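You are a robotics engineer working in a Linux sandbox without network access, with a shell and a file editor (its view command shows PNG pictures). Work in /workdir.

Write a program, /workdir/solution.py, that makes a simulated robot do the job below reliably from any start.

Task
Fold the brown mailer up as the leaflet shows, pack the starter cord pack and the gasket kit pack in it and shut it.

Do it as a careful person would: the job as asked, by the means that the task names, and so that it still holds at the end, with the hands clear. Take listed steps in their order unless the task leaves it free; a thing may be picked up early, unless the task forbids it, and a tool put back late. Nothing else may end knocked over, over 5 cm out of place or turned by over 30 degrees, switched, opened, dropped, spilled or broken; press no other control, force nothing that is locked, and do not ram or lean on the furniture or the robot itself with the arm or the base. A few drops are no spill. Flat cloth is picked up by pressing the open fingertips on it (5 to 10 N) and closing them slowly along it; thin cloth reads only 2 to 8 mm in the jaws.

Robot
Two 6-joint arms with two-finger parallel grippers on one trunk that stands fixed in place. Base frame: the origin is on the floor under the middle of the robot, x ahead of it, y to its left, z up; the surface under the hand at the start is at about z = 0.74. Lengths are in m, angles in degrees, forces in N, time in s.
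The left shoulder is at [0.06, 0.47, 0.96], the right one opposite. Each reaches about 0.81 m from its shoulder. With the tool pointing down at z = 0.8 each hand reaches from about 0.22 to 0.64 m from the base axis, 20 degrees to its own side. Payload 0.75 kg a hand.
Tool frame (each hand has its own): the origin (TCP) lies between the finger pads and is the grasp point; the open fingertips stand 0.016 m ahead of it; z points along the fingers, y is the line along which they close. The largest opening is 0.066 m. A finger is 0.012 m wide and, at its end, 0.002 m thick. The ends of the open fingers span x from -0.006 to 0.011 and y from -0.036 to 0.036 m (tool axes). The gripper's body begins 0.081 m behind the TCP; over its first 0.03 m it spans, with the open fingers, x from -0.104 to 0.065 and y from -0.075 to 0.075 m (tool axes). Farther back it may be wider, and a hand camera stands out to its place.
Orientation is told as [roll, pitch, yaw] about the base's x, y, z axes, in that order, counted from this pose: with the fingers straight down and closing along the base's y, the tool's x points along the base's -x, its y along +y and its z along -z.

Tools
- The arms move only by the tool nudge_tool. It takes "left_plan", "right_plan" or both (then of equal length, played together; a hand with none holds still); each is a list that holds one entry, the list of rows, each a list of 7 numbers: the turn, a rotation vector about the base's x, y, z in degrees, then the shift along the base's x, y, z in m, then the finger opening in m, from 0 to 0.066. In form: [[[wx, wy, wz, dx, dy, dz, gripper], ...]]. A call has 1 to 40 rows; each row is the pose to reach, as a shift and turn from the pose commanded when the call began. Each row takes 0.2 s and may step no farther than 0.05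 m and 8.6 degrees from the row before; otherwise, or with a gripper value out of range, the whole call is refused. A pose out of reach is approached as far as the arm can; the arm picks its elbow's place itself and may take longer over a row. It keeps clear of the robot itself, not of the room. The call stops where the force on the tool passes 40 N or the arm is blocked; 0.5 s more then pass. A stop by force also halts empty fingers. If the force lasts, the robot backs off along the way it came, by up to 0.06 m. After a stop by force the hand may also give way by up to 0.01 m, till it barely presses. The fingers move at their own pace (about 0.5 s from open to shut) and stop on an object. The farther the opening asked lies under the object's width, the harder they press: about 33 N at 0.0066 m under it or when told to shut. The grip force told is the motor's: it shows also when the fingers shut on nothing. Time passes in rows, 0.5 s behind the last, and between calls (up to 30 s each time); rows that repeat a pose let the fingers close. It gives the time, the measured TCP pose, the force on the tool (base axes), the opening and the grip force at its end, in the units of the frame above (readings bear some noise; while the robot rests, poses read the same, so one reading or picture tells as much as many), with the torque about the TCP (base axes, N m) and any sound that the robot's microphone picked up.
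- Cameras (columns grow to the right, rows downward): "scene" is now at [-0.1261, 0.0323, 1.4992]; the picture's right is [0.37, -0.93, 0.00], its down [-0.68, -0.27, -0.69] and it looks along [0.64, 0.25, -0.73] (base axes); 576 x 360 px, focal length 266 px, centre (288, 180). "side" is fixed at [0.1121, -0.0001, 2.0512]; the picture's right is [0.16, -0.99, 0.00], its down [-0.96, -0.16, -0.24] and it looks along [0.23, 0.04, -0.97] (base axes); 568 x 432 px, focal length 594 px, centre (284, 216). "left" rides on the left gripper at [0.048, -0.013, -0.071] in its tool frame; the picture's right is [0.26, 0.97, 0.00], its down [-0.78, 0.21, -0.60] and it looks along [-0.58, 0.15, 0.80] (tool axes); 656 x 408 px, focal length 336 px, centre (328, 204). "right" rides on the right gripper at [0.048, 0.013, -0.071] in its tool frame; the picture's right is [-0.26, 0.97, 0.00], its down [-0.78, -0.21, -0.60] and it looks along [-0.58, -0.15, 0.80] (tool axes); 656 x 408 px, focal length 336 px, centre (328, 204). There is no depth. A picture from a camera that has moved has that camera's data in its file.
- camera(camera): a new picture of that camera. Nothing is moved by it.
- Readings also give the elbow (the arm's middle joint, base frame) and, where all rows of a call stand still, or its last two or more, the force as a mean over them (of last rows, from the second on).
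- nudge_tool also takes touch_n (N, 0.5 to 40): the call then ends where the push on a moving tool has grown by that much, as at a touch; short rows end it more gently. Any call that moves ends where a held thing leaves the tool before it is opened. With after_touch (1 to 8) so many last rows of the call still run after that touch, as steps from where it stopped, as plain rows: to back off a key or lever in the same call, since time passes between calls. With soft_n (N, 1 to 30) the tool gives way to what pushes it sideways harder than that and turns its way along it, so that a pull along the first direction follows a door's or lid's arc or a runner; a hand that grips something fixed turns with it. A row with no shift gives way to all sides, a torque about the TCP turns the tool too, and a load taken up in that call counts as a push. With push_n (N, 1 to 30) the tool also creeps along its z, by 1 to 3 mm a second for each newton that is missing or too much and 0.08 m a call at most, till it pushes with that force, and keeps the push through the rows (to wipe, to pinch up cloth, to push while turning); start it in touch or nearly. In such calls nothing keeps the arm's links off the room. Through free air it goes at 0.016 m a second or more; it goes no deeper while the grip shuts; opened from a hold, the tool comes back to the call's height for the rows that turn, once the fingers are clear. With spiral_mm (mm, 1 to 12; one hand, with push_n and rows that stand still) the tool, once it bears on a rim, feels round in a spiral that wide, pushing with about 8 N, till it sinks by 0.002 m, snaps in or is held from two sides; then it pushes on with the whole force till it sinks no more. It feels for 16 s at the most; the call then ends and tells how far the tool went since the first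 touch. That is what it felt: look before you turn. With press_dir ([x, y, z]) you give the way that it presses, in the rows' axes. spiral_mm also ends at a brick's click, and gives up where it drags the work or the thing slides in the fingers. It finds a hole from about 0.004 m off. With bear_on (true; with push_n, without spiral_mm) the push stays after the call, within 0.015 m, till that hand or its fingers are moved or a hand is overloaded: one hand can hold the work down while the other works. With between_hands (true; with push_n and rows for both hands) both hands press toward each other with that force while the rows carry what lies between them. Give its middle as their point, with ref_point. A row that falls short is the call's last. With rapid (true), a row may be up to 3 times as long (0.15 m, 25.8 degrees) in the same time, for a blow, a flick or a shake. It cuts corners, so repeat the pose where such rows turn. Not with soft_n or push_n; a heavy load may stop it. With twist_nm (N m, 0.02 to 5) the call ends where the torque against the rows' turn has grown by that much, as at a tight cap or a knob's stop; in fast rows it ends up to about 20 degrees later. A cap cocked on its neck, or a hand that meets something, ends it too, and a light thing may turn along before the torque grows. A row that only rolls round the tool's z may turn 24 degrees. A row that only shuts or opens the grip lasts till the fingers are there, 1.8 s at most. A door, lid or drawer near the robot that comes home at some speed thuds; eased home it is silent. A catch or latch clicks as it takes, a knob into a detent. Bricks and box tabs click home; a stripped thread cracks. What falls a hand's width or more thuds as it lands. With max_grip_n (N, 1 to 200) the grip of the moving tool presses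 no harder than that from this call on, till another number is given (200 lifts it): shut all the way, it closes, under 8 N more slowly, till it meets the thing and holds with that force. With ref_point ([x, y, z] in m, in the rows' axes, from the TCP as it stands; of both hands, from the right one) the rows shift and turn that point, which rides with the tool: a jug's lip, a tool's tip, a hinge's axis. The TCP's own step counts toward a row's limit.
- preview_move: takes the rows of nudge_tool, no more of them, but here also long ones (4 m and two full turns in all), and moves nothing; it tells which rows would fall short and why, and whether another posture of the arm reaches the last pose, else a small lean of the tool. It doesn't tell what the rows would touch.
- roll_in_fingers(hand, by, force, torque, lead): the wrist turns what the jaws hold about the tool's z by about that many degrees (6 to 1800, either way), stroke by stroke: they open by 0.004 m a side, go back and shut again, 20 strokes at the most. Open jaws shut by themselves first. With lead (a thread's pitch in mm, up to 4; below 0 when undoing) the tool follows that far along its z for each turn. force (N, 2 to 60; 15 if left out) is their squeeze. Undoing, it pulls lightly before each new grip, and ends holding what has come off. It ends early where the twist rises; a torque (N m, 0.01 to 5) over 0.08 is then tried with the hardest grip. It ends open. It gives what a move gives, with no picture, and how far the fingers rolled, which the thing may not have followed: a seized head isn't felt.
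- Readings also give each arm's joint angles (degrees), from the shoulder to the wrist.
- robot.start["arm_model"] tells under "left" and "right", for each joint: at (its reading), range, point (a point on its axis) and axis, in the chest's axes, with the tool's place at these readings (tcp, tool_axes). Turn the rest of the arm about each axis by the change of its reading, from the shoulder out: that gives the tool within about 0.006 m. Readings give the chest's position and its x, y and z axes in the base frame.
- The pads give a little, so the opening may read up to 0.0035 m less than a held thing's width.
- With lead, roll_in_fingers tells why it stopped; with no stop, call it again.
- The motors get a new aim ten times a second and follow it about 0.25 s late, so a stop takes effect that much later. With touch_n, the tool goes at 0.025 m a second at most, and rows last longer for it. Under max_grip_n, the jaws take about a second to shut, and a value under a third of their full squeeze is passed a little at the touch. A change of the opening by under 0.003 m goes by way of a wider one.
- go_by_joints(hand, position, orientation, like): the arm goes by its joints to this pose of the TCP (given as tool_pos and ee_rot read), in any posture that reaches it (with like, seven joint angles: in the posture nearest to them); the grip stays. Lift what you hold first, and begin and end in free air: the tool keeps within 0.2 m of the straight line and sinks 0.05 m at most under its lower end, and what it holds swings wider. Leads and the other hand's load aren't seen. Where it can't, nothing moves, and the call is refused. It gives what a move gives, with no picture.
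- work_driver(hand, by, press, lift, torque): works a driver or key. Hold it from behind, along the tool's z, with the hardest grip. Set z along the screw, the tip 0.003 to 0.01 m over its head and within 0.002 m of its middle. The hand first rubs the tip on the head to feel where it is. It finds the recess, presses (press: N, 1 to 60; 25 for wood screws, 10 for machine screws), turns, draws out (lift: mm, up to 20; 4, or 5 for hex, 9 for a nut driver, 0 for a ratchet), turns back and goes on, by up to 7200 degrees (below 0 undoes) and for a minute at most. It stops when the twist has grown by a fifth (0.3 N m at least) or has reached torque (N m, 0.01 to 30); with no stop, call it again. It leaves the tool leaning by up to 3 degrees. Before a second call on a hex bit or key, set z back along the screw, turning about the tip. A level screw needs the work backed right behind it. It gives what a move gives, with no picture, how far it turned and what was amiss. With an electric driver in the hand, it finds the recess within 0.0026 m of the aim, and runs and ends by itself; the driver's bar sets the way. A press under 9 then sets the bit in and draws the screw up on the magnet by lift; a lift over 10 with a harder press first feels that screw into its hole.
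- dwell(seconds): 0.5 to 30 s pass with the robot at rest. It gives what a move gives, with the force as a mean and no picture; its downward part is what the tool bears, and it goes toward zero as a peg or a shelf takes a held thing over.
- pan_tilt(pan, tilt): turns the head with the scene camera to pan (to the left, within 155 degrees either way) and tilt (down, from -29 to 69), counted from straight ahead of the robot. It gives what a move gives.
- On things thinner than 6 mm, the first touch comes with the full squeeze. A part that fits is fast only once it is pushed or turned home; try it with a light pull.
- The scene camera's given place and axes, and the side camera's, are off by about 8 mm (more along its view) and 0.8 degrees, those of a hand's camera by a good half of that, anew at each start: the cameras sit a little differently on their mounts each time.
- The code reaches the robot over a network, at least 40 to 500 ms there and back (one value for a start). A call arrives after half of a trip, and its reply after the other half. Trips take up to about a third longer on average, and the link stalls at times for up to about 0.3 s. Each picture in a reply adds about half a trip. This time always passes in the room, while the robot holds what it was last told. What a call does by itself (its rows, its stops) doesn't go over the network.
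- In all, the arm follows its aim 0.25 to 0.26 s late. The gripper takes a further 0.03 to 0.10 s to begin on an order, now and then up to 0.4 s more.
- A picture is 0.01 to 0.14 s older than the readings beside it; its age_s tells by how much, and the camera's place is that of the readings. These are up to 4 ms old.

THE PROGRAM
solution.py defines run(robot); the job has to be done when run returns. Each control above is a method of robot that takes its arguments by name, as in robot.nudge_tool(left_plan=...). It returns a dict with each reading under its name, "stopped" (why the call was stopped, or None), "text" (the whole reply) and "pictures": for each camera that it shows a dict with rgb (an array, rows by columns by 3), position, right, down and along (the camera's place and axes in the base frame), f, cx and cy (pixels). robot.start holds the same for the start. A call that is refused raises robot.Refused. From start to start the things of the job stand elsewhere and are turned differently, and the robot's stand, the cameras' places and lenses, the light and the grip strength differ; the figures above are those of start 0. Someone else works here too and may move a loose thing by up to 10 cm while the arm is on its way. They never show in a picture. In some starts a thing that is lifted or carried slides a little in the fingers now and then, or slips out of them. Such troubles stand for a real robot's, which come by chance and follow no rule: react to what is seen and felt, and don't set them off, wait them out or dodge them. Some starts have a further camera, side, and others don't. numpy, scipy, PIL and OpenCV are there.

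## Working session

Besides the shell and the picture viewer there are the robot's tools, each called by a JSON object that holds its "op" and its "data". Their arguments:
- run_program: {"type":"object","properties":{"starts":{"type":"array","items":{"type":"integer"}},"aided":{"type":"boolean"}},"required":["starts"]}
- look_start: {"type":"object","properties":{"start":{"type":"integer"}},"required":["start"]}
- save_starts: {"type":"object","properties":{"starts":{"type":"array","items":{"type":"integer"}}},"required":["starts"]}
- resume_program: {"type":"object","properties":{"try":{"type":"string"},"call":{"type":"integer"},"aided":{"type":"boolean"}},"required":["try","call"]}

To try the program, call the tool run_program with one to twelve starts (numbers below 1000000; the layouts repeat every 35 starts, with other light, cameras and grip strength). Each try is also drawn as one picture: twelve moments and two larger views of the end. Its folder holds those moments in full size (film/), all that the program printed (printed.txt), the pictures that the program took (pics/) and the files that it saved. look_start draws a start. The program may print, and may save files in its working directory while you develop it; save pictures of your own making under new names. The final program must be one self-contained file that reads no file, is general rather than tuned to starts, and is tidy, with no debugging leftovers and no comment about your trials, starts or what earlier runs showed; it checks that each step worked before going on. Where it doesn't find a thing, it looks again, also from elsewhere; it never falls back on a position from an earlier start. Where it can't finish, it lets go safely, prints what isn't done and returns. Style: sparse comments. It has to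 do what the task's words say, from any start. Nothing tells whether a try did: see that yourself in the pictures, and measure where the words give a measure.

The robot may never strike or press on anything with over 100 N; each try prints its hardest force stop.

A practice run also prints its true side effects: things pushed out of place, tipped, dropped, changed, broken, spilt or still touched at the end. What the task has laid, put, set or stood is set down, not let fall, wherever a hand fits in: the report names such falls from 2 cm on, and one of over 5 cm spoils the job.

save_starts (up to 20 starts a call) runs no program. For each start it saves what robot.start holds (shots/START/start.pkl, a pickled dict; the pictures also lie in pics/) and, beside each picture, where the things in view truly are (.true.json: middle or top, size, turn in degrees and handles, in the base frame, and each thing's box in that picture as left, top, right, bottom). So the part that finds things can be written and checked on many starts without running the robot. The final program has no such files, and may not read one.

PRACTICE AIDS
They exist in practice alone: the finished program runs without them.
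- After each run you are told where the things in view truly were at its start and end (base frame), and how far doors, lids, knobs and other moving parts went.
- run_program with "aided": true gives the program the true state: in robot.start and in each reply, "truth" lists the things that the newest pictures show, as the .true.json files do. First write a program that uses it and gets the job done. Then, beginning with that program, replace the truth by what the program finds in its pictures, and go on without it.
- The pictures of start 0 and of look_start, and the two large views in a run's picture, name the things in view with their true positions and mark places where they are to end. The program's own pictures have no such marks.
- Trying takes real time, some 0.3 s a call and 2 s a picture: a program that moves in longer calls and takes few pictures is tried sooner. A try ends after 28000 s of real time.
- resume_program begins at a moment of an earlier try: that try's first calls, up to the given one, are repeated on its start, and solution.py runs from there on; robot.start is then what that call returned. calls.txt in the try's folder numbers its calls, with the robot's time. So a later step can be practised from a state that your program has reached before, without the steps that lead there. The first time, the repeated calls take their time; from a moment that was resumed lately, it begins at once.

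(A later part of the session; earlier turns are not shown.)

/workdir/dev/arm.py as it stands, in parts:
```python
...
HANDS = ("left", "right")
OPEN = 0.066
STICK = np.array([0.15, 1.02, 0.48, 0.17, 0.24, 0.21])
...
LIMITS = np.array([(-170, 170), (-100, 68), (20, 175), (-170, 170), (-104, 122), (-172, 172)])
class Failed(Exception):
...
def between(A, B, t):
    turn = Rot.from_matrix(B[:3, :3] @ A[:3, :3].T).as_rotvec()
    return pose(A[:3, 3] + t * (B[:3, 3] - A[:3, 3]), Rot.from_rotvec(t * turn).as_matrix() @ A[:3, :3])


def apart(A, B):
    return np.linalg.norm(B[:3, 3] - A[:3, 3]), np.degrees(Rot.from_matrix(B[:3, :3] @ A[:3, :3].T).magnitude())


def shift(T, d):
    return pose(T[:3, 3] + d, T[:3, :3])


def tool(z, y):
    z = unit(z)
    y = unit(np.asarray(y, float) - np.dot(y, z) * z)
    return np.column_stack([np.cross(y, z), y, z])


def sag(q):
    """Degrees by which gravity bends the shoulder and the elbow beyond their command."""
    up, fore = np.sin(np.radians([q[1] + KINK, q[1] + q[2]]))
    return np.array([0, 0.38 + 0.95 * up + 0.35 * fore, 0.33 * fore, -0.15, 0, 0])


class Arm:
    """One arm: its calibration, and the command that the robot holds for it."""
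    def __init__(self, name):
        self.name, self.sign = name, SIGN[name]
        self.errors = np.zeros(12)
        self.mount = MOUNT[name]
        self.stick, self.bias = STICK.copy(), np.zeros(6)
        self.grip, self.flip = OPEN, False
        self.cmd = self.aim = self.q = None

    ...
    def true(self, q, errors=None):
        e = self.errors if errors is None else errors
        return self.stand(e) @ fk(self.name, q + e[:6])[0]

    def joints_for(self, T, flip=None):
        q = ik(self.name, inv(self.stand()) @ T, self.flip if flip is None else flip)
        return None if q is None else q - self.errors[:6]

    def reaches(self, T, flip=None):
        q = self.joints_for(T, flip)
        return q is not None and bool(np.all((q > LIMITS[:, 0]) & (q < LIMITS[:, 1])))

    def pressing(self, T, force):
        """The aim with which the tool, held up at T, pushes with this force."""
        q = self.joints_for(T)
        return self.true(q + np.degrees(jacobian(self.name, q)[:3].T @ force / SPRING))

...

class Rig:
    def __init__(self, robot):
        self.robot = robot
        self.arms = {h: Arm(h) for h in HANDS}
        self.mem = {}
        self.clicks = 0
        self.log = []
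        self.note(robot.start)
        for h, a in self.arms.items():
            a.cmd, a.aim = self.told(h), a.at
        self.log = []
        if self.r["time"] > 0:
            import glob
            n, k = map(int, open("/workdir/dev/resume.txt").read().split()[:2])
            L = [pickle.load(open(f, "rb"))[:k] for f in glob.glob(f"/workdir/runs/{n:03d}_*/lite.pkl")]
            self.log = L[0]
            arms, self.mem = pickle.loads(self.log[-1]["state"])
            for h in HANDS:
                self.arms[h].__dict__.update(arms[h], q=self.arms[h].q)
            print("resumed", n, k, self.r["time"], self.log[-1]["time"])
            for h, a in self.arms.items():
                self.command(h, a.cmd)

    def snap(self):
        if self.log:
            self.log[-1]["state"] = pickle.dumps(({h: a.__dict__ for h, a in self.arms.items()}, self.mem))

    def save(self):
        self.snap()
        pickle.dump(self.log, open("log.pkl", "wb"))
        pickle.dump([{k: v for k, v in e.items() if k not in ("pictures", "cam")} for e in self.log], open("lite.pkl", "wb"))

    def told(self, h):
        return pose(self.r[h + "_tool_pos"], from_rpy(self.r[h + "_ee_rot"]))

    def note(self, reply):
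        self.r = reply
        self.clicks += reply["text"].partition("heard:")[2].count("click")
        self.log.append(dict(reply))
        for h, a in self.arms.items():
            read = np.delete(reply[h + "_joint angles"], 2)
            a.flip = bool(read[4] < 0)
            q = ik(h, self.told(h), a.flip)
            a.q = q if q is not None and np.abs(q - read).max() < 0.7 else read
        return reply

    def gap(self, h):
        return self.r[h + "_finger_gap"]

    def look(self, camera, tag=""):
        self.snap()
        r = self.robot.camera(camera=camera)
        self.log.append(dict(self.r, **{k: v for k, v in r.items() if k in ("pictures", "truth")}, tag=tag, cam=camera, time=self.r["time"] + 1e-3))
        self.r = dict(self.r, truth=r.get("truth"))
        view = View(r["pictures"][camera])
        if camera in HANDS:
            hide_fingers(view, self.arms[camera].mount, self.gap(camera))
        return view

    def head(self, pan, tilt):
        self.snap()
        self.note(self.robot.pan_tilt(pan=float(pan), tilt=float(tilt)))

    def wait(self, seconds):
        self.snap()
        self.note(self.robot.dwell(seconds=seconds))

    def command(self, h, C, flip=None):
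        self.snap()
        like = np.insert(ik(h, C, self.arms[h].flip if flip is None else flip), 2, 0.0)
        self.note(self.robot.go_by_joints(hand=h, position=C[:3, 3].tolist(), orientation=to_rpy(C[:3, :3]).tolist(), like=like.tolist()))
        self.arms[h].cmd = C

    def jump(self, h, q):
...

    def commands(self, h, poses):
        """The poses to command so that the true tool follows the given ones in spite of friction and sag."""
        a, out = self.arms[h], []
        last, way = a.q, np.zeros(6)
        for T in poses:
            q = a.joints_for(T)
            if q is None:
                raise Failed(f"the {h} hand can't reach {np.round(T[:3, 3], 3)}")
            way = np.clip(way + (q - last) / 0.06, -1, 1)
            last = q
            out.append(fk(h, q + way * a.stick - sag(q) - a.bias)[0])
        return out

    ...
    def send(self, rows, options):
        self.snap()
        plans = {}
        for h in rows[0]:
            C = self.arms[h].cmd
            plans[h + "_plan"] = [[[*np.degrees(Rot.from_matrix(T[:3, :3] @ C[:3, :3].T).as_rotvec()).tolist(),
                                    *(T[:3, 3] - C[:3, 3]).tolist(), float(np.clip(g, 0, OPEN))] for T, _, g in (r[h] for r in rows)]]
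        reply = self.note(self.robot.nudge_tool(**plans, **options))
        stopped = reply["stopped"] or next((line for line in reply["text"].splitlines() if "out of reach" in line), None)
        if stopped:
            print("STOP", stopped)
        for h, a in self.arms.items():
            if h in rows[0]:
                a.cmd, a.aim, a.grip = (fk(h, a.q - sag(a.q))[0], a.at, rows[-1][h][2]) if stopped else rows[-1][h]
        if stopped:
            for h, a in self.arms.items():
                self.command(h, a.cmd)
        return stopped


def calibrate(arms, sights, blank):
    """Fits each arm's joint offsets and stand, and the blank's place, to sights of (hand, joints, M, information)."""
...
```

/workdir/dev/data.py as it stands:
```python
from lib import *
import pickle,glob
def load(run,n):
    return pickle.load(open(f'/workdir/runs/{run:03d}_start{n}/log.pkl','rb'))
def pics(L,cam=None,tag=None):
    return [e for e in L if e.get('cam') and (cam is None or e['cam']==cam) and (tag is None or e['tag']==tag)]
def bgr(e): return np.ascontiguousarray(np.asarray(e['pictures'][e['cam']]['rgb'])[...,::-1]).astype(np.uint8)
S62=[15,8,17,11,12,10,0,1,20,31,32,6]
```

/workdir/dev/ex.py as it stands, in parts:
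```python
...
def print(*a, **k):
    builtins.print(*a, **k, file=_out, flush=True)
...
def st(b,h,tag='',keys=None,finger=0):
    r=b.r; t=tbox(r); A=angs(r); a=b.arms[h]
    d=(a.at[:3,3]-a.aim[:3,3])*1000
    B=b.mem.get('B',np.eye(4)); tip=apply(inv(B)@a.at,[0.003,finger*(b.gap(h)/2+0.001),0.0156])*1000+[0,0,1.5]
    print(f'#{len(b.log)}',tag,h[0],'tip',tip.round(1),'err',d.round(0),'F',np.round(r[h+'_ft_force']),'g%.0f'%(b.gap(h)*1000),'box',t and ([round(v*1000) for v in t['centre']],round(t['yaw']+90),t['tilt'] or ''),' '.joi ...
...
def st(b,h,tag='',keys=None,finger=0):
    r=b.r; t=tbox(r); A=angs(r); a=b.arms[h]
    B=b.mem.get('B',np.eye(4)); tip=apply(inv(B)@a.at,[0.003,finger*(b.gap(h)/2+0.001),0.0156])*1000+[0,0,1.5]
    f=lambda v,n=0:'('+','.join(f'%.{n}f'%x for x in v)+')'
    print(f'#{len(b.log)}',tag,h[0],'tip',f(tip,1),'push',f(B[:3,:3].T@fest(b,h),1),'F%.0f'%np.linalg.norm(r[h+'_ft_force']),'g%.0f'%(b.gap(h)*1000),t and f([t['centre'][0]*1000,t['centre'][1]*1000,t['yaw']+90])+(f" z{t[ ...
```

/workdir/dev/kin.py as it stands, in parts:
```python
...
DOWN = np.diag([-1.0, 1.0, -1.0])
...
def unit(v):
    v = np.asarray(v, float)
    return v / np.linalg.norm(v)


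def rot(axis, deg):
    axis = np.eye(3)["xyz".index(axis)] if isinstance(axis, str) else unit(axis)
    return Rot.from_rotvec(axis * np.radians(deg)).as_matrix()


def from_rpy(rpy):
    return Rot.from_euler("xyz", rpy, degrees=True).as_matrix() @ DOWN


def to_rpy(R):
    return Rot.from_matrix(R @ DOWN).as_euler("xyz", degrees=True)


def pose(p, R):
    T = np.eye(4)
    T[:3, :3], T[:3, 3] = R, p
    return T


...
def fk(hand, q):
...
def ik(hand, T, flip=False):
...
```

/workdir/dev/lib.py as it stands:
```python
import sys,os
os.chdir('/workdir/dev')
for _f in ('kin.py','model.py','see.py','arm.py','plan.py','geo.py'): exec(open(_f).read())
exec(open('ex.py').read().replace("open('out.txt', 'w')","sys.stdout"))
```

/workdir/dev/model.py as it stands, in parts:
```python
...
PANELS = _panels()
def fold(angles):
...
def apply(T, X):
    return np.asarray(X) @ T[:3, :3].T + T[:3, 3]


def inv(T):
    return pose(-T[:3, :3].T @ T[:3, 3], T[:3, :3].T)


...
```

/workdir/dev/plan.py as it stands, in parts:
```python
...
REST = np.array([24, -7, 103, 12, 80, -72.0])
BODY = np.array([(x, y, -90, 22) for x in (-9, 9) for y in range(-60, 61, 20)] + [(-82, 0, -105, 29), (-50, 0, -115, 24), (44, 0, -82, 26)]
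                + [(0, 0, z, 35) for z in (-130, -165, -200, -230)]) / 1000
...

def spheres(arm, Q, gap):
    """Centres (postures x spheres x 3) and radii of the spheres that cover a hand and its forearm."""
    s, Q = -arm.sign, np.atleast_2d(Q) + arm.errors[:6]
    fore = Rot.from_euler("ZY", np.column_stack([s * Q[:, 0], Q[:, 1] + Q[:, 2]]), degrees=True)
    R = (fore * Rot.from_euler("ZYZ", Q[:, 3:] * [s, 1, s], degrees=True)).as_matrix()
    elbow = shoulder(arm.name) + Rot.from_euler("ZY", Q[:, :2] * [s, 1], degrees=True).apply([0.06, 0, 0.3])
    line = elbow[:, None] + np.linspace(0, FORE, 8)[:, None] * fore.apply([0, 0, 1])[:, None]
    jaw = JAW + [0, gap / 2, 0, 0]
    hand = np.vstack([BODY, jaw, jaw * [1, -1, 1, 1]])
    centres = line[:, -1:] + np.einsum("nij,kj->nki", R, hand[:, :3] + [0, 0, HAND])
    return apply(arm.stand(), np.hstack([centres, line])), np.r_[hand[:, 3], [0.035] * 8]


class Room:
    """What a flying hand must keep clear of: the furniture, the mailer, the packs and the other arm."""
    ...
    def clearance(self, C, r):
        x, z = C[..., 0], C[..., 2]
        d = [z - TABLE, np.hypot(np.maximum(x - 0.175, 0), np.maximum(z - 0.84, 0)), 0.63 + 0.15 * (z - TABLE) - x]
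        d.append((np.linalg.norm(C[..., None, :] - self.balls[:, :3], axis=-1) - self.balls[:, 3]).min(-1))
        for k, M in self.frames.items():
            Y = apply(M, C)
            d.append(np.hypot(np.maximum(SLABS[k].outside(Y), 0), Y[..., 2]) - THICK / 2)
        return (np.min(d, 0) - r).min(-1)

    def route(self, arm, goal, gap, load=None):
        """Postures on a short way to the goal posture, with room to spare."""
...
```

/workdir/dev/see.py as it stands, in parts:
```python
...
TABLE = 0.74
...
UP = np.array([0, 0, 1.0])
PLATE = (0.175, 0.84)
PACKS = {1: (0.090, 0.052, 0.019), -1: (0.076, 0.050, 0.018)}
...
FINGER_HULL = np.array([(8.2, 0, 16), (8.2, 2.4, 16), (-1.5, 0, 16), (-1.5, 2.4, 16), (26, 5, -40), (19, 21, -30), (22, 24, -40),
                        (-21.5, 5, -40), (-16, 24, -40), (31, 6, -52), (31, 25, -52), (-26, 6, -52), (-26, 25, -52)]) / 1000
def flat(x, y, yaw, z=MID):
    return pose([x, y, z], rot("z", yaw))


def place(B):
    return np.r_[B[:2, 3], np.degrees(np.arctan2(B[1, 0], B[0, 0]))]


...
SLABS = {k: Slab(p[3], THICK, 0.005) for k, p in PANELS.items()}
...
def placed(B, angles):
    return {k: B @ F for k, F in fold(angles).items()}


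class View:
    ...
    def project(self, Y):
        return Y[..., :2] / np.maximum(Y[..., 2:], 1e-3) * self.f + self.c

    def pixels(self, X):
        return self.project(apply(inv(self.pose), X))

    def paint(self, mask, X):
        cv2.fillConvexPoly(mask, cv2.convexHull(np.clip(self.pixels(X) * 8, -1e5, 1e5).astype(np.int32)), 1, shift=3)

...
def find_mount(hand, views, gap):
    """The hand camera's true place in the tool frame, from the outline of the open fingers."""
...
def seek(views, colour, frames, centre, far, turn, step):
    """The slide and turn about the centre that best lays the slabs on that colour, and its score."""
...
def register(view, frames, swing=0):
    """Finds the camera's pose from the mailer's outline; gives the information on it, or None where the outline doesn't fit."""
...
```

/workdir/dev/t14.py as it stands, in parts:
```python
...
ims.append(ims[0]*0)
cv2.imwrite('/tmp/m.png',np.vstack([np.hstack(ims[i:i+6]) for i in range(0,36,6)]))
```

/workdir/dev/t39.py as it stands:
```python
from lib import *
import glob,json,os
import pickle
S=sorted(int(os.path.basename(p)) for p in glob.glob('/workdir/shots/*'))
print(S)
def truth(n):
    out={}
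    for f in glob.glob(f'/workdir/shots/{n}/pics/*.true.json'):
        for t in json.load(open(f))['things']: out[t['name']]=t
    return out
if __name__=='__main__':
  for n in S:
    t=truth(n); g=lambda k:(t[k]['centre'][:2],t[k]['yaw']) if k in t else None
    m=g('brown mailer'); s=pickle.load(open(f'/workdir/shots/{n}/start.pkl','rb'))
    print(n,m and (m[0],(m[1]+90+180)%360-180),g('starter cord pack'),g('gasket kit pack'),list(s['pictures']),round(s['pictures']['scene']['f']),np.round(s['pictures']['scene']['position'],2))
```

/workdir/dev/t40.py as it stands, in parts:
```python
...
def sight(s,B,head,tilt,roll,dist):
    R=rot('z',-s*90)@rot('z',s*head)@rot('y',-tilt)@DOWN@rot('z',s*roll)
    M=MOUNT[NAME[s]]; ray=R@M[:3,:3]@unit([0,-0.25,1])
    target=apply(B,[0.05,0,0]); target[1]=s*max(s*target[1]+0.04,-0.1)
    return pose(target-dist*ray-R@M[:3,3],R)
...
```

```bash
cd /workdir/dev; python3 - <<'E'
s=open('arm.py').read()
s=s.replace('import pickle\n','')
a=s.index('class Rig:'); b=s.index('    def commands(')
s=s[:a]+'''class Rig:
    """The robot, moved and seen in true poses."""

    def __init__(self, robot):
        self.robot, self.arms = robot, {h: Arm(h) for h in HANDS}
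        self.clicks, self.white, self.scene = 0, {}, None
        self.note(robot.start)
        for h, a in self.arms.items():
            a.cmd, a.aim = self.told(h), a.at

    def told(self, h):
        return pose(self.r[h + "_tool_pos"], from_rpy(self.r[h + "_ee_rot"]))

    def note(self, reply):
        self.r = reply
        self.clicks += reply["text"].partition("heard:")[2].count("click")
        for h, a in self.arms.items():
            read = np.delete(reply[h + "_joint angles"], 2)
            a.flip, a.gap = bool(read[4] < 0), reply[h + "_finger_gap"]
            q = ik(h, self.told(h), a.flip)
            a.q = q if q is not None and np.abs(q - read).max() < 0.7 else read
        return reply

    def look(self, camera):
        view = View(self.note(self.robot.camera(camera=camera))["pictures"][camera], self.white.get(camera))
        self.white[camera], view.camera = view.white, camera
        view.postures = {h: (a.q, a.gap) for h, a in self.arms.items()}
        return self.locate(view)

    def locate(self, view):
        """Gives the view its camera's pose, and blanks out the robot in it."""
        if view.camera in HANDS:
            view.pose = self.arms[view.camera].true(view.postures[view.camera][0]) @ self.arms[view.camera].mount
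        elif self.scene is not None:
            view.pose = self.scene
        view.hidden[:] = 0
        for h, (q, gap) in view.postures.items():
            for s in (1, -1):
                view.paint(view.hidden, apply(self.arms[h].true(q), (FINGER_HULL + [0, gap / 2, 0]) * [1, s, 1]))
            centres, radii = spheres(self.arms[h], q, gap, jaws=False)
            Y = apply(inv(view.pose), centres[0])
            for y, uv, r in zip(Y, view.project(Y), radii):
                if h != view.camera and y[2] > 2 * r and np.abs(uv).max() < 2000:
                    cv2.circle(view.hidden, tuple(map(int, uv)), int(1.15 * view.f * r * np.linalg.norm(y) / y[2] ** 2), 1, -1)
        if view.camera not in HANDS:
            view.paint(view.hidden, np.array([(x, y, PLATE[1]) for x in (0.05, PLATE[0]) for y in (-0.7, 0.7)]))
        view.hidden = cv2.dilate(view.hidden, np.ones((7, 7) if view.camera in HANDS else (3, 3), np.uint8))
        return view

    def head(self, pan, tilt):
        self.note(self.robot.pan_tilt(pan=pan, tilt=tilt))
        self.scene = None

    def wait(self, seconds):
        self.note(self.robot.dwell(seconds=seconds))

    def command(self, h, C, flip=None):
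        like = np.insert(ik(h, C, self.arms[h].flip if flip is None else flip), 2, 0.0)
        self.note(self.robot.go_by_joints(hand=h, position=C[:3, 3].tolist(), orientation=to_rpy(C[:3, :3]).tolist(), like=like.tolist()))
        self.arms[h].cmd = C

    def jump(self, h, q):
        self.command(h, fk(h, q - sag(q))[0], q[4] < 0)
        self.arms[h].aim = self.arms[h].true(q)

'''+s[b:]
s=s.replace("        self.snap()\n","").replace('''        if stopped:
            print("STOP", stopped)
''','')
s=s.replace("        self.stick, self.bias = STICK.copy(), np.zeros(6)\n","").replace("way * a.stick - sag(q) - a.bias","way * STICK - sag(q)")
s=s.replace("self.grip, self.flip = OPEN, False","self.grip, self.gap, self.flip = OPEN, OPEN, False")
open('arm.py','w').write(s)
s=open('plan.py').read()
s=s.replace("def spheres(arm, Q, gap):","def spheres(arm, Q, gap, jaws=True):").replace("hand = np.vstack([BODY, jaw, jaw * [1, -1, 1, 1]])","hand = np.vstack([BODY, jaw, jaw * [1, -1, 1, 1]]) if jaws else BODY")
s=s.replace("np.hypot(np.maximum(x - 0.175, 0), np.maximum(z - 0.84, 0))","np.hypot(np.maximum(x - PLATE[0], 0), np.maximum(z - PLATE[1], 0))")
open('plan.py','w').write(s)
E
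cat > job.py <<'E'


NAME = {1: "left", -1: "right"}
SIDE = {1: "L", -1: "R"}
WALL = {1: "back", -1: "front"}
HOME = np.array([0.395, 0.0, 0.0])
# heading, tilt and roll of the hand, the camera's distance and the wrist's branch, for the calibration pictures
SIGHTS = [(-25, 20, -40, 0.26, 0), (0, 25, 80, 0.27, 0), (105, 30, 110, 0.3, 0), (55, 10, -30, 0.24, 0), (-5, 70, -130, 0.3, 0),
          (75, 50, -160, 0.3, 1), (-35, 55, -90, 0.26, 1), (-20, 70, -170, 0.3, 1)]
GRASP = pose([0, 0, 0], rot("y", 10) @ DOWN) @ pose([-0.003, 0, -0.0145], np.eye(3))


def cos(a):
    return np.cos(np.radians(a))


def sin(a):
    return np.sin(np.radians(a))


def leaning(way, tilt, camera):
    """Fingers tilted along this way and closing in that plane, with the hand's camera to the given side."""
    d = unit([way[0], way[1], 0])
    R = tool(d * sin(tilt) - UP * cos(tilt), -d * cos(tilt) - UP * sin(tilt))
    return R if R[:, 0] @ camera > 0 else R @ rot("z", 180)


def tip_at(p, R, gap=0.0, finger=0):
    return pose(np.asarray(p) - R @ [0.0033, finger * (gap / 2 + 0.001), 0.0156], R)


def back_off(T, d):
    return shift(T, -d * T[:3, 2])


def ear_of(e, s):
    return WALL[e][0] + "ear" + SIDE[s]


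class Bench:
    """What is known of the mailer and the packs, and the hands' moves among them."""

    def __init__(self, rig):
        self.rig, self.arms = rig, {s: rig.arms[h] for s, h in NAME.items()}
        self.B, self.angles = None, {k: 0.0 for k in PANELS if k != "base"}
        self.packs, self.holding = {}, {}

    def point(self, x, y, z):
        return apply(self.B, np.array([x, y, z - 1.5]) / 1000)

    def way(self, x, y):
        return self.B[:3, :3] @ unit([x, y, 0])

    def on(self, panel, x, y, z=0, **angles):
        return apply(self.B @ fold({**self.angles, **angles})[panel], np.array([x, y, z]) / 1000)

    def tip(self, s, finger=0):
        return apply(self.arms[s].at, [0.0033, finger * (self.arms[s].gap / 2 + 0.001), 0.0156])

    def near(self, goal, far, turn):
        off = place(self.B) - goal
        return np.hypot(*off[:2]) < far and abs(off[2]) < turn

    def go(self, s, poses, grip=None, **options):
        if self.rig.move(**{NAME[s]: poses}, grip=None if grip is None else {NAME[s]: grip}, **options):
            raise Failed(f"the {NAME[s]} hand was stopped")

    def both(self, poses, grip=None, **options):
        if self.rig.move(**{h: poses(s) for s, h in NAME.items()}, grip=None if grip is None else dict.fromkeys(HANDS, grip), **options):
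            raise Failed("the hands were stopped")

    def fly(self, s, T, grip=None, load=None, flip=False):
        """Takes a hand through free air to a pose or a posture."""
        arm, other = self.arms[s], self.arms[-s]
        centres, radii = spheres(other, other.q, other.grip)
        balls = np.vstack([np.column_stack([centres[0], radii])] + [[*apply(P, [x, 0, -0.015]), 0.034] for P in self.packs.values() for x in (-0.025, 0.025)])
        room = Room({} if self.B is None else placed(self.B, self.angles), balls)
        if T.ndim == 2 and not arm.reaches(T, flip):
            raise Failed(f"the {arm.name} hand can't reach {np.round(T[:3, 3], 2)}")
        way = room.route(arm, arm.joints_for(T, flip) if T.ndim == 2 else T, max(arm.grip, grip or 0), load)
        if min(q[4] * np.sign(arm.q[4]) for q in way + [arm.q]) < 15:
            for q in way:
                self.rig.jump(arm.name, q)
            way = way[-1:]
        self.go(s, [arm.true(q) for q in way], grip, by_joints=True, step=0.045, turn=8)

    def rest(self, *sides):
        for s in sides:
            if s in self.holding:
                T = self.holding.pop(s)
                self.go(s, [shift(T, 0.006 * UP), back_off(T, 0.09)], step=0.02)
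            if np.abs(self.arms[s].q - REST).max() > 4 or self.arms[s].grip < OPEN:
                self.fly(s, REST)
                self.go(s, self.arms[s].aim, OPEN)

    def hold(self, s, p, R):
        """Pins the mailer to the table with the shut fingers."""
        T = tip_at(p, R)
        self.fly(s, shift(T, 0.04 * UP), 0)
        self.go(s, shift(T, 0.01 * UP), step=0.015)
        self.go(s, [T, self.arms[s].pressing(T, -14 * UP)], step=0.005, hold=1)
        self.holding[s] = T

    def eased(self, s, p, R):
        """R, rolled as far as the wrist needs with the hand's camera toward the lid."""
        roll = (self.arms[s].joints_for(tip_at(p, R))[5] - 90) % 360 - 270
        return R @ rot("z", -s * max(0, -163 - roll))

    def survey(self):
        """Finds the flat mailer, and calibrates arms and cameras on it."""
        rig = self.rig
        self.rest(1, -1)
        rig.head(0, 34)
        B = flat(0.36, 0.08, 0)
        views = [rig.look(camera) for camera in ("scene", *HANDS)]
        for chosen in (views[:1], views[1:]):
            move, score = seek(chosen, "card", placed(B, {}), B[:3, 3], 0.24, 66, 0.016)
            if score > 0.3:
                break
        else:
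            raise Failed("no flat mailer in sight")
        self.B, views = move @ B, views[1:]
        for s, arm in self.arms.items():
            x, y, z = self.point(50, 0, 0)
            for heading, tilt, roll, far, flip in SIGHTS:
                R = rot("z", s * (heading - 90)) @ rot("y", -tilt) @ DOWN @ rot("z", s * roll)
                T = pose([x, s * max(s * y + 0.04, -0.1), z] - R @ apply(arm.mount, far * unit([0, -0.25, 1])), R)
                if arm.reaches(T, flip):
                    self.fly(s, T, flip=flip)
                    views.append(rig.look(arm.name))
            self.rest(s)
            arm.mount = find_mount(arm.name, [v for v in views if v.camera == arm.name], arm.gap)[1]
        for swing in (12, 0):
            fits = [(v, register(rig.locate(v), placed(self.B, {}), swing)) for v in views]
            sights = [(v.camera, v.postures[v.camera][0], inv(v.pose) @ self.B, info) for v, info in fits if info is not None]
            if min(sum(h == sight[0] for sight in sights) for h in HANDS) < 4:
                raise Failed("too few clear views of the mailer")
            blank, misses = calibrate(rig.arms, sights, place(self.B))
            self.B = flat(*blank)
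        self.st(1, f"calibrated {len(sights)}/{len(views)} {np.median(misses):.1f} {misses.max():.1f}")
        for arm in self.arms.values():
            arm.aim = arm.at


class Job(Bench):
    def lift(self, s, edge, d, length, camera):
        """Raises a flat flap: a fingertip pushes on its edge and carries it up by friction."""
        arm, R = self.arms[s], leaning(d, 8, camera)
        f = -np.sign(R[:, 1] @ d)

        def T(p, push=0, down=0):
            return arm.pressing(tip_at(p, R, OPEN, f), push * d - down * UP)

        edge = np.r_[edge[:2], TABLE + 0.0003]
        out = edge - 0.008 * d
        self.fly(s, T(out + 0.05 * UP), OPEN)
        self.go(s, T(out + 0.008 * UP), step=0.015)
        self.go(s, [T(out), T(out, 0, 3), T(edge, 3, 3.5), T(edge, 6, 4)], step=0.004)
        self.st(s, "pushed", f)
        p = self.tip(s, f)
        arc = [T(p + length * ((1 - cos(t)) * d + sin(t) * UP), 5 * cos(t) + 0.5 * sin(t), 5 * sin(t) - 0.5 * cos(t)) for t in range(0, 56, 4)]
        self.go(s, [T(p, 5, 1)] + arc, step=0.004)
        self.st(s, "lifted", f)
        self.go(s, [shift(arm.at, 0.02 * UP - 0.015 * d), shift(arm.at, 0.03 * UP - 0.04 * d)], step=0.015)

    def drag(self, goal):
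        """Slides the flat mailer to the goal under a fingertip of each hand."""
        start = place(self.B)
        end = goal + [0, 0, 5 * np.clip((goal[2] - start[2]) / 20, -1, 1)]

        def T(s, f, z, force=0):
            R = rot("z", f[2] - (start[2] + goal[2]) / 2) @ leaning([0.5, -s], 18, [-1, 0, 0])
            return self.arms[s].pressing(tip_at(apply(flat(*f), np.array([10, 85 * s, z - 1.5]) / 1000), R), -force * UP)

        for s in NAME:
            self.fly(s, T(s, start, 50), 0)
        self.both(lambda s: T(s, start, 15))
        self.both(lambda s: [T(s, start, 3), T(s, start, 3, 5)], step=0.005)
        self.both(lambda s: [T(s, start + (end - start) * t, 3, 5) for t in np.linspace(0, 1, 7)[1:]], step=0.01, turn=5)
        self.both(lambda s: [T(s, end, 3), T(s, end, 60)])
        self.B = flat(*goal)
        self.rest(1, -1)

    def wall(self, e, s, goal):
        """Raises the back (e = 1) or front wall by the ear on side s, and brings the mailer to the goal on the way."""
        wall, ear = WALL[e], ear_of(e, s)

        def handle(B, t):
            R = tool([-e * sin(38), -s * cos(38), 0], [0, 0, e * s])
            bend = np.interp(t, [0, 30, 60, 90, 120, 150], [50, 38, 22, 0, -18, -27])
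            return B @ fold({wall: t, ear: bend})[ear] @ pose(np.array([96 * e, 129 * s, 0]) / 1000, R)

        def under(y, z):
            return tip_at(self.point(88 * e, y * s, z), H[:3, :3], OPEN, -e * s)

        def at(t):
            return flat(*(start + (goal - start) * np.clip((t - 20) / 120, 0, 1)))

        self.hold(-s, self.point(35 * e, -35 * s, 3), leaning(self.way(0.3, s), 25, self.way(-1, 0)))
        self.observe("held")
        self.lift(s, self.point(82 * e, 141.5 * s, 0), self.way(0, -s), 0.0515, self.way(-1, 0))
        self.observe("ear lifted")
        H, start = handle(self.B, 0), place(self.B)
        self.fly(s, under(170, 50))
        self.go(s, [under(155, 7), under(132, 6), shift(H, e * s * H[:3, 1] * 0.031)], step=0.01)
        self.go(s, [H], [0], step=0.006, hold=3)
        self.st(s, "gripped")
        if self.arms[s].gap < 0.001:
            raise Failed("the fingers missed the ear")
        self.rest(-s)
        self.go(s, [handle(at(t), t) for t in np.linspace(0, 152, 20)[1:]], step=0.01, turn=6)
        self.st(s, wall)
        self.rig.wait(10)
        self.go(s, [handle(at(180), t) for t in np.linspace(152, 108, 6)[1:]], step=0.01, turn=6)
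        self.st(s, "return")
        H = handle(at(180), 108)
        self.go(s, H, 0.04, hold=2)
        self.go(s, back_off(H, 0.06))
        self.st(s, "off")
        self.B, self.angles[wall] = at(180), 88
        self.rest(s)

    def slide(self, s, goal):
        """Slides the mailer to the goal by its front wall."""
        grip = fold(self.angles)["front"] @ pose(np.array([-108, 35 * s, 0]) / 1000, tool([1, 0, 0], [0, 0, s]))
        self.fly(s, back_off(self.B @ grip, 0.05), 0.04)
        self.go(s, self.B @ grip, step=0.015)
        self.go(s, self.B @ grip, 0, hold=3)
        self.st(s, "gripped")
        self.B = flat(*goal)
        self.go(s, self.B @ grip, step=0.012, turn=5)
        self.go(s, self.B @ grip, 0.03, hold=2)
        self.go(s, back_off(self.B @ grip, 0.05))
        self.st(s, "slid")
        self.rest(s)

    def hold_inside(self, s):
        if s not in self.holding:
            self.rest(-s)
            self.hold(s, self.point(-15, 25 * s, 3), leaning(self.way(0, -s), 24, self.way(1, 0)))
            self.observe("held inside")

    def ear(self, e, s):
        """Sweeps an ear in, far past square so that it stays."""
        name = ear_of(e, s)
        headings = [22, 20, 18, 20, 24] if e > 0 else [-3, 0, -3, -14, -24]

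        def T(t):
            a, tilt = (np.interp(t, [-20, 45, 100, 140, 172], v) for v in (headings, [45, 47, 50, 50, 49]))
            return tip_at(self.on(name, 70 * e, 134 * s, -5, **{name: t}), leaning(self.way(sin(a), -s * cos(a)), tilt, self.way(1, 0)))

        self.hold_inside(-s)
        first = self.angles[name] - 22
        self.fly(s, shift(T(first), 0.06 * self.way(0, s) + 0.05 * UP), 0)
        self.go(s, [shift(T(first), 0.025 * self.way(0, s)), T(first)], step=0.015)
        self.go(s, [T(t) for t in np.linspace(first, 155, 19)[1:]], step=0.008)
        self.st(s, name)
        self.rig.wait(6)
        self.go(s, [T(t) for t in np.linspace(155, 65, 8)[1:]], step=0.012)
        self.go(s, shift(T(65), 0.05 * self.way(0, s) + 0.04 * UP))
        self.st(s, "off")
        self.angles[name] = 88

    def straighten(self, e, s):
        """Pulls a wall upright by its ear."""
        wall, ear = WALL[e], ear_of(e, s)
        R = rot(self.way(0, -1), 20 + 8 * e) @ leaning(self.way(0, -s), 10, self.way(1, 0))

        def T(t):
            p = self.on(ear, 98 * e, 120 * s, **{wall: t, ear: 90})
            return tip_at(p, self.eased(s, p, rot(self.way(0, -e), t - 85) @ R))

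        self.hold_inside(-s)
        first = self.angles[wall]
        self.fly(s, back_off(T(first), 0.05), 0.03)
        self.go(s, T(first), step=0.015)
        self.go(s, T(first), 0, hold=3)
        self.st(s, "gripped")
        self.go(s, [T(t) for t in np.linspace(first, 96, 6)[1:]], hold=2)
        self.st(s, "pulled")
        self.go(s, T(96), 0.03, hold=2)
        self.go(s, back_off(T(96), 0.05))
        self.st(s, "off")
        self.angles[wall] = 86

    def side(self, s):
        """Stands an outer wall up and rolls its inner wall over the ears."""
        outer, top, inner = (k + SIDE[s] for k in ("outer", "top", "inner"))
        d, camera = self.way(0, -s), self.way(1, 0)

        def T(raised, roll, tilt, gap=None):
            edge = self.on(inner, -12, 223.4 * s, -3.5, **{outer: raised, top: roll / 2, inner: roll / 2})
            lean = max(raised + roll, 89)
            p = edge + 0.012 * (cos(lean) * d - sin(lean) * UP)
            R = self.eased(s, p, rot(self.way(0, -1), np.interp(raised + roll, [150, 220], [0, 16])) @ leaning(d, tilt, camera))
            if gap is None:
                gap = min(OPEN, ((p - self.point(0, 94.7 * s, 0)) @ d - 0.001) / cos(tilt))
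            return tip_at(p, R, gap, np.sign(R[:, 1] @ d)), gap

        def through(*steps):
            self.go(s, *zip(*[T(*x) for x in steps]), step=0.007)
            self.st(s, f"side{steps[-1][:2]}", -s)

        self.hold_inside(-s)
        self.lift(s, self.point(0, 223.4 * s, 0), self.way(0, -s), 0.064, self.way(1, 0))
        self.observe("side lifted")
        d, camera = self.way(0, -s), self.way(1, 0)
        bent = self.angles[outer] + self.angles[top] + self.angles[inner]
        p = apply(T(0, bent, 24, 0)[0], [0.0033, 0, 0.0156]) - 0.02 * d
        self.go(s, [tip_at(p + z * UP, self.eased(s, p, leaning(d, 24, camera))) for z in (0.03, 0)], 0, step=0.015)
        through((0, bent, 24, 0), (5, 27, 24, 0), (16, 29, 24, 0), (30, 32, 24, 0), (45, 35, 24, 0.03), (60, 38, 24, OPEN), (75, 40, 24, OPEN), (90, 45, 24, OPEN))
        through((90, 62, 24, OPEN), (90, 80, 24), (90, 100, 22))
        through((90, 115, 17), (90, 130, 12), (90, 143, 8))
        self.pinch(s)

    def pinch(self, s):
        """Squeezes the double wall, rocking it so that the tabs ride over the base, and pushes them into their slots."""
        h, d, rig = NAME[s], self.way(0, -s), self.rig

        def T(tilt, z, gap=0.01):
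            p = self.point(-10, 94.5 * s, z)
            R = self.eased(s, p, rot(self.way(0, -1), 16) @ leaning(d, tilt, self.way(1, 0)))
            return tip_at(p, R, gap, -np.sign(R[:, 1] @ d))

        rig.clicks = 0
        rig.move(**{h: [T(3, 18, 0.032), T(-3, 9, 0.026)]}, grip={h: [0.032, 0.026]}, step=0.005, hold=2)
        self.st(s, "down", -s)
        z = (self.tip(s, -s)[2] - TABLE) * 1000
        for _ in range(4):
            rig.move(**{h: [T(-3, z, 0.022), T(0, z, 0.016), T(4, z), T(0, z)]}, grip={h: 0}, step=0.003, turn=1.5, hold=1, max_grip_n=200)
            self.st(s, "squeezed", -s)
            rig.move(**{h: T(0, z - 1)}, grip={h: 0}, hold=5, max_grip_n=8)
            rig.move(**{h: T(0, z - 13)}, step=0.004, hold=5)
            self.st(s, "pushed", -s)
            if rig.clicks >= 2:
                break
        self.go(s, T(0, z), 0.035, hold=3, max_grip_n=200)
        self.go(s, back_off(T(0, z), 0.08))
        self.st(s, "off", -s)
        if rig.clicks:
            self.angles.update({"outer" + SIDE[s]: 90, "top" + SIDE[s]: 80, "inner" + SIDE[s]: 99})

    def pick(self, s):
        """Grips the pack of side s, and gives its pose in the tool's frame."""
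        P = self.packs.pop(s)
        P = min((P @ flat(0, 0, a, 0) for a in (0, 180)), key=lambda P: abs(self.arms[s].joints_for(P @ GRASP)[5] + 20))
        self.fly(s, shift(P @ GRASP, 0.05 * UP), OPEN)
        self.observe(f"over pack {s}")
        self.go(s, P @ GRASP, step=0.012)
        self.go(s, P @ GRASP, 0, hold=3)
        self.st(s, "gripped")
        return P

    def set_down(self, s, P, rise):
        self.go(s, P @ GRASP, step=0.012, hold=1)
        self.st(s, "down")
        self.go(s, P @ GRASP, PACKS[s][1] + 0.007, hold=2)
        self.go(s, shift(P @ GRASP, rise * UP), step=0.02)
        self.packs[s] = P
        self.rest(s)

    def park(self, s, x, y):
        """Moves a pack out of the way, just clear of the table."""
        P = self.pick(s)
        goal = flat(x, y, 180, P[2, 3])
        self.go(s, shift(P @ GRASP, 0.014 * UP), step=0.01)
        self.go(s, shift(goal @ GRASP, 0.014 * UP), by_joints=True)
        self.set_down(s, goal, 0.05)

    def pack(self, s):
        """Puts the pack of side s into that side of the mailer."""
        P = self.pick(s)
        self.go(s, shift(P @ GRASP, 0.09 * UP))
        goal = self.B @ flat(0.0065 - 0.0015 * s, 0.031 * s, 180, PACKS[s][2] / 2 + 0.002)
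        self.fly(s, shift(goal @ GRASP, 0.085 * UP), load=0.055)
        self.observe(f"carried {s}")
        self.set_down(s, goal, 0.08)

    def crease_tuck(self, s=1):
        """Bends the tuck flap over by a twist of the wrist, bearing down so that the mailer stays put."""

        def T(t):
            R = tool([-cos(60), -s * sin(60), 0], [0, 0, s])
            return self.B @ fold({**self.angles, "lid": -0.1 * t, "tuck": t})["tuck"] @ pose(np.array([266, 52 * s, 0]) / 1000, R)

        self.fly(s, back_off(T(0), 0.06), 0.045)
        self.go(s, T(0), step=0.015)
        self.go(s, T(0), 0, hold=3)
        self.st(s, "gripped")
        self.go(s, [self.arms[s].pressing(T(t), -6 * UP) for t in np.linspace(0, 108, 15)[1:]])
        self.st(s, "twisted")
        self.rig.wait(4)
        self.go(s, [T(t) for t in np.linspace(108, 60, 5)[1:]])
        self.go(s, T(60), 0.03, hold=2)
        self.go(s, back_off(T(60), 0.06))
        self.st(s, "off")
        self.angles["tuck"] = 58
        self.rest(s)

    def by_wing(self, s, lid, wing, yaw, push=0, down=0):
        gap = 0.002 + 0.02 * np.tan(np.radians(max(wing - yaw, 0)))
        p = self.on("wing" + SIDE[s], 178, 118 * s, -2.2, lid=lid, **{"wing" + SIDE[s]: wing})
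        d = self.way(sin(yaw), -s * cos(yaw))
        R = tool(d * sin(WING_TILT) - UP * cos(WING_TILT), np.cross(UP, d))
        return self.arms[s].pressing(tip_at(p, R, gap, s), push * self.way(0, -s) - down * UP)

    def astride(self, lid, tuck=None, off=0):
        """The left hand's pose and opening with one fingertip on the lid and the other on the tuck flap, or level ahead of it."""
        P = self.on("lid", 193.3, 15, -1.5, lid=lid)
        Q = P - OPEN * self.way(1, 0) if tuck is None else self.on("tuck", 265.3, 15, -1.5, lid=lid, tuck=tuck)
        y = unit(P - Q)
        R = tool(np.cross(y, self.way(0, -1)) * cos(22) + self.way(0, -1) * sin(22), y)
        return back_off(pose((P + Q) / 2 - R @ [-0.0015, 0, 0.0156], R), off), min(OPEN, np.linalg.norm(P - Q))

    def shut(self):
        """Leads both wings down into the mailer, then the tuck flap, and presses the lid home."""
        T, lid = self.by_wing, self.angles["lid"]

        def through(*steps, **options):
            self.go(1, *zip(*[self.astride(*x) for x in steps]), step=0.005, turn=4, hold=1, **options)
            self.st(1, f"astride{steps[-1]}")

        def leave(s, yaw):
            self.go(s, T(s, 44, 87, yaw), 0.026, hold=3, max_grip_n=200)
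            self.go(s, shift(T(s, 44, 87, yaw), -0.05 * self.way(sin(yaw), -s * cos(yaw))), step=0.015)
            self.st(s, "left wing")

        for s in NAME:
            self.fly(s, back_off(self.wing_start(s, lid), 0.05), 0.04, flip=True)
        self.both(lambda s: T(s, lid, 0, 0), step=0.015)
        self.both(lambda s: T(s, lid, 0, 0), 0, hold=3)
        self.st(1, "gripped"), self.st(-1, "gripped")
        self.both(lambda s: [T(s, lid * (1 - t / 82), t, t) for t in np.linspace(0, 82, 9)[1:]])
        self.both(lambda s: [T(s, 0, 88, 82, 3), T(s, 0, 94, 82, 6)], step=0.003, hold=2, max_grip_n=10)
        self.st(1, "pushed"), self.st(-1, "pushed")
        self.both(lambda s: [T(s, t, 94, 82, 6, 2) for t in np.linspace(0, 44, 13)[1:]], step=0.005, hold=1)
        self.both(lambda s: T(s, 44, 87, 82.5 - 4.5 * s, 0, 2), step=0.004, hold=2)
        self.st(1, "eased"), self.st(-1, "eased")
        leave(1, 78)
        self.angles.update(lid=37, wingL=85, wingR=87)
        self.observe("wings in")
        lid, tuck = self.angles["lid"], self.angles["tuck"]
        self.fly(1, self.astride(lid, tuck, 0.04)[0], OPEN)
        self.observe("over lid")
        through((lid, tuck, 0.008), (lid, tuck + 4))
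        leave(-1, 87)
        self.rest(-1)
        self.observe("astride")
        through((lid + 4, 70), (lid + 8, 80), (lid + 10, 92), (lid + 12, 103), (60, 103), (66, 103), (70, 101))
        self.observe("tucked")
        through((72,))
        through((80,), (88,), (94,), (98,))
        self.rig.wait(10)
        through((88,), (75,))
        self.go(1, shift(self.arms[1].aim, 0.05 * UP))
        self.angles.update(lid=90, tuck=88, wingL=89, wingR=89)
        self.rest(1)

    def wing_start(self, s, lid):
        self.arms[s].flip = True
        T = self.by_wing(s, lid, 0, 0)
        self.arms[s].flip = bool(self.arms[s].q[4] < 0)
        return T


WING_TILT = 72
E
cat > fake.py <<'E'
from lib import *
exec(open('job.py').read())
class Fake:
    def __init__(s):
        s.arms={h:Arm(h) for h in HANDS}; s.r={}; s.job=None; s.low=[]; s.clicks=2
        for h in HANDS: s.jump(h,REST)
        s.reset()
    def reset(s): s.lo={}; s.hi={}; s.bad=0; s.cl={}
    def jump(s,h,q):
        a=s.arms[h]; a.aim=a.cmd=a.true(q); a.q=q; a.flip=q[4]<0
    def look(s,*a): pass
    def wait(s,*a): pass
    def move(s,step=0.03,turn=7,hold=0,grip=None,by_joints=False,**o):
        s.clicks=2
        ways={h:o[h] for h in HANDS if h in o}; ways={h:[w] if isinstance(w,np.ndarray) else list(w) for h,w in ways.items()}
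        for k in range(len(next(iter(ways.values())))):
            A={h:s.arms[h].aim for h in ways}
            n=max(1,int(max(max(apart(A[h],w[k])[0]/0.02,apart(A[h],w[k])[1]/15) for h,w in ways.items())))
            for t in (np.arange(n)+1)/n:
                for h,w in ways.items():
                    a=s.arms[h]; qa,qb=a.joints_for(A[h]),a.joints_for(w[k])
                    T=a.true(qa+(qb-qa)*t) if by_joints and qa is not None and qb is not None else between(A[h],w[k],t)
                    g=(grip or {}).get(h,a.grip); a.grip=g if np.isscalar(g) else g[k]; a.gap=max(a.grip,.002)
                    a.aim=T; q=a.joints_for(T)
                    if q is None: s.bad+=1; continue
                    a.q=q; s.lo[h]=np.minimum(s.lo.get(h,q),q); s.hi[h]=np.maximum(s.hi.get(h,q),q)
                    C,r=spheres(a,q,a.grip); C=C[0]; m=C[:,2]-r<TABLE+.024; s.low+=list(np.c_[C[m],r[m]])
                    o2=s.arms['left' if h=='right' else 'right']; C2,r2=spheres(o2,o2.q,o2.grip)
                    for kk,v in (('plate',(np.hypot(np.maximum(C[:,0]-PLATE[0],0),np.maximum(C[:,2]-PLATE[1],0))-r).min()),('other',(np.linalg.norm(C[:,None]-C2,axis=2)-r[:,None]-r2).min()),('leaf',(.63+.15*(C[:,2]-TABLE)-C[:,0]-r).min())):
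                        s.cl[kk]=min(v,s.cl.get(kk,1))
    def report(s,tag):
        odd=[f'{h[0]}q{i+1} {s.lo[h][i]:.0f}..{s.hi[h][i]:.0f}' for h in s.lo for i in range(6) if s.lo[h][i]<LIMITS[i,0]+5 or s.hi[h][i]>LIMITS[i,1]-5]
        odd+=[f'{h[0]}q5 {s.lo[h][4]:.0f}..{s.hi[h][4]:.0f}' for h in s.lo if min(abs(s.lo[h][4]),abs(s.hi[h][4]))<15]
        odd+=[f'{k} {v*1000:.0f}' for k,v in s.cl.items() if v<.012]
        if odd or s.bad: print('  ',tag,'UNREACH'*bool(s.bad),*odd)
        s.reset()
Job.observe=lambda j,*a,**k:None
Job.st=lambda j,s,tag='',f=0:j.rig.report(tag)
def fk_job(x,y,yaw,**A):
    b=Fake(); j=Job(b); b.job=j; j.B=flat(x,y,yaw); j.angles.update(A); return j
E
sed -i "s/,'geo.py'//; /ex.py/d" lib.py; echo "np.set_printoptions(suppress=True,linewidth=200)" >> lib.py
cat > t51.py <<'E'
from fake import *
from t39 import truth
exec(open('job.py').read()); Job.observe=lambda j,*a,**k:None; Job.st=lambda j,s,tag='',f=0:j.rig.report(tag)
ims=[]
px=lambda p:np.stack([(0.66-p[...,1])*700,(0.72-p[...,0])*700],-1).astype(np.int32)
for m in (1,-1):
    im=np.full((420,800,3),255,np.uint8); j=fk_job(.33,.02*m,35*m)
    def blank(B,A,col=(120,170,220)):
        for k,F in placed(B,A).items():
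            X=apply(F,PANELS[k][3])
            if X[:,2].max()<TABLE+.03: cv2.fillPoly(im,[px(X)],col)
    blank(j.B,{}); print('front'); j.wall(-1,-m,np.array([.33,.02*m,35*m]))
    for d in ((-.02,.02*m,-12*m),(.0,-.02*m,12*m)):
        j.B=flat(*(np.array([.33,.02*m,35*m])+d)); blank(j.B,j.angles,(190,220,240)); j.angles['back']=0; print('back',d); j.wall(1,m,np.array([.4,-.01*m,9*m])); j.angles['back']=0
    j.angles['back']=88
    for d in ((0,0,0),(-.038,.021*m,-18*m)):
        j.B=flat(*(np.array([.4,-.01*m,9*m])+d)); blank(j.B,j.angles); print('slide'); j.slide(-m,HOME)
    blank(j.B,j.angles); print('ears')
    for s in (-1,1):
        for e in (1,-1): j.ear(e,s)
    j.angles.update(front=76,back=76); j.straighten(-1,1); j.straighten(1,1); print('sides')
    j.side(1); j.side(-1); j.rest(1,-1)
    for x,y,z,r in j.rig.low: cv2.circle(im,tuple(map(int,px(np.array([x,y])))),int(700*np.sqrt(r*r-max(z-TABLE-.024,0)**2)),(90,90,90),-1)
    if m>0: print('lid'); j.crease_tuck(); j.shut()
    for n in range(35):
        t=truth(n)
        if np.sign(t['brown mailer']['yaw']+90.01)!=m: continue
        for s,k,c in ((1,'starter cord pack',(0,150,0)),(-1,'gasket kit pack',(200,0,0))):
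            if k in t: cv2.polylines(im,[px(apply(flat(*t[k]['centre'][:2],t[k]['yaw']),SLABS[s].corners[:4]))],True,c)
    for y in np.arange(-.4,.65,.1): cv2.line(im,tuple(map(int,px(np.array([.1,y])))),tuple(map(int,px(np.array([.7,y])))),(0,0,255)); cv2.putText(im,'%.1f'%y,tuple(map(int,px(np.array([.13,y])))),0,.5,(0,0,0))
    for x in np.arange(.2,.7,.1): cv2.line(im,tuple(map(int,px(np.array([x,-.45])))),tuple(map(int,px(np.array([x,.65])))),(0,0,255)); cv2.putText(im,'%.1f'%x,tuple(map(int,px(np.array([x,.65])))),0,.5,(0,0,0))
    ims.append(im)
cv2.imwrite('/tmp/m.png',np.vstack(ims))
E
time OMP_NUM_THREADS=1 python3 t51.py
```

```text
[0, 1, 2, 3, 4, 5, 6, 7, 8, 9, 10, 11, 12, 13, 14, 15, 16, 17, 18, 19, 20, 21, 22, 23, 24, 25, 26, 27, 28, 29, 30, 31, 32, 33, 34]
front
   pushed  plate -1
   front  plate -4
back (-0.02, 0.02, -12)
   gripped  lq6 63..168
back (0.0, -0.02, 12)
   back  plate 4
slide
slide
ears
sides
   down  other -8
   squeezed  other -6
   pushed  other 5
   off  other 6
   down  other -8
   squeezed  other -6
   pushed  other 5
   off  other 6
lid
   pushed  other 2
   eased  other 3
   left wing  plate 10
   left wing  plate 10
front
   pushed  plate -1
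   front  plate -4
back (-0.02, -0.02, 12)
   gripped  rq6 63..168
back (0.0, 0.02, -12)
   back  plate 4
slide
slide
ears
sides
   down  other -8
   squeezed  other -6
   pushed  other 5
   off  other 6
   down  other -8
   squeezed  other -6
   pushed  other 5
   off  other 6
real	0m35.306s
user	0m34.007s
sys	0m1.171s
```

View /tmp/m.png

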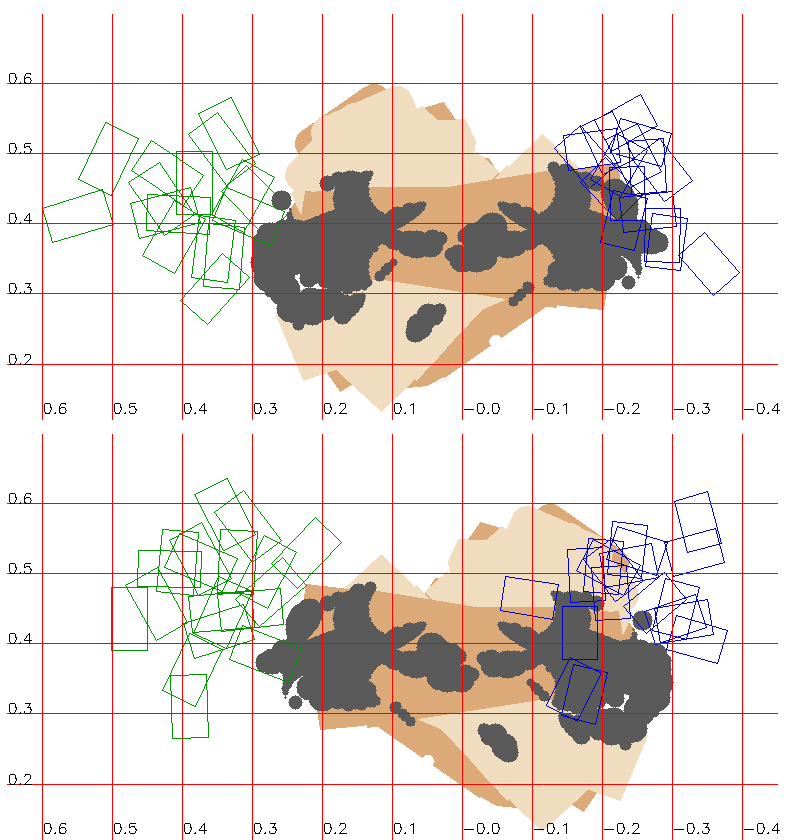

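```bash
cd /workdir/dev; cat > t52.py <<'E'
from data import *
T=[]
k=270
for n in range(35):
    s=pickle.load(open(f'/workdir/shots/{n}/start.pkl','rb')); cam='side' if 'side' in s['pictures'] else 'scene'
    v=View(s['pictures'][cam],np.ones(3,np.float32))
    yy,xx=np.meshgrid(.66-np.arange(int(1.15*k))/k,.75-np.arange(int(.6*k))/k)
    uv=v.pixels(np.stack([xx,yy,xx*0+TABLE],-1)).astype(np.float32)
    im=cv2.remap(np.ascontiguousarray(np.asarray(s['pictures'][cam]['rgb'])[...,::-1]),uv[...,0],uv[...,1],cv2.INTER_LINEAR)
    px=lambda p:np.stack([(0.66-p[...,1])*k,(0.75-p[...,0])*k],-1).astype(np.int32)
    for sd,(x,y) in ((1,(.42,.40)),(-1,(.525,-.295))): cv2.polylines(im,[px(apply(flat(x,y,0),SLABS[sd].corners[:4]))],True,(0,0,255))
    cv2.putText(im,str(n),(2,14),0,.5,(0,255,255),2); T.append(im)
T.append(T[0]*0)
cv2.imwrite('/tmp/m.png',np.vstack([np.hstack(T[i:i+6]) for i in range(0,36,6)]))
E
python3 t52.py
```

```text
(no output)
```

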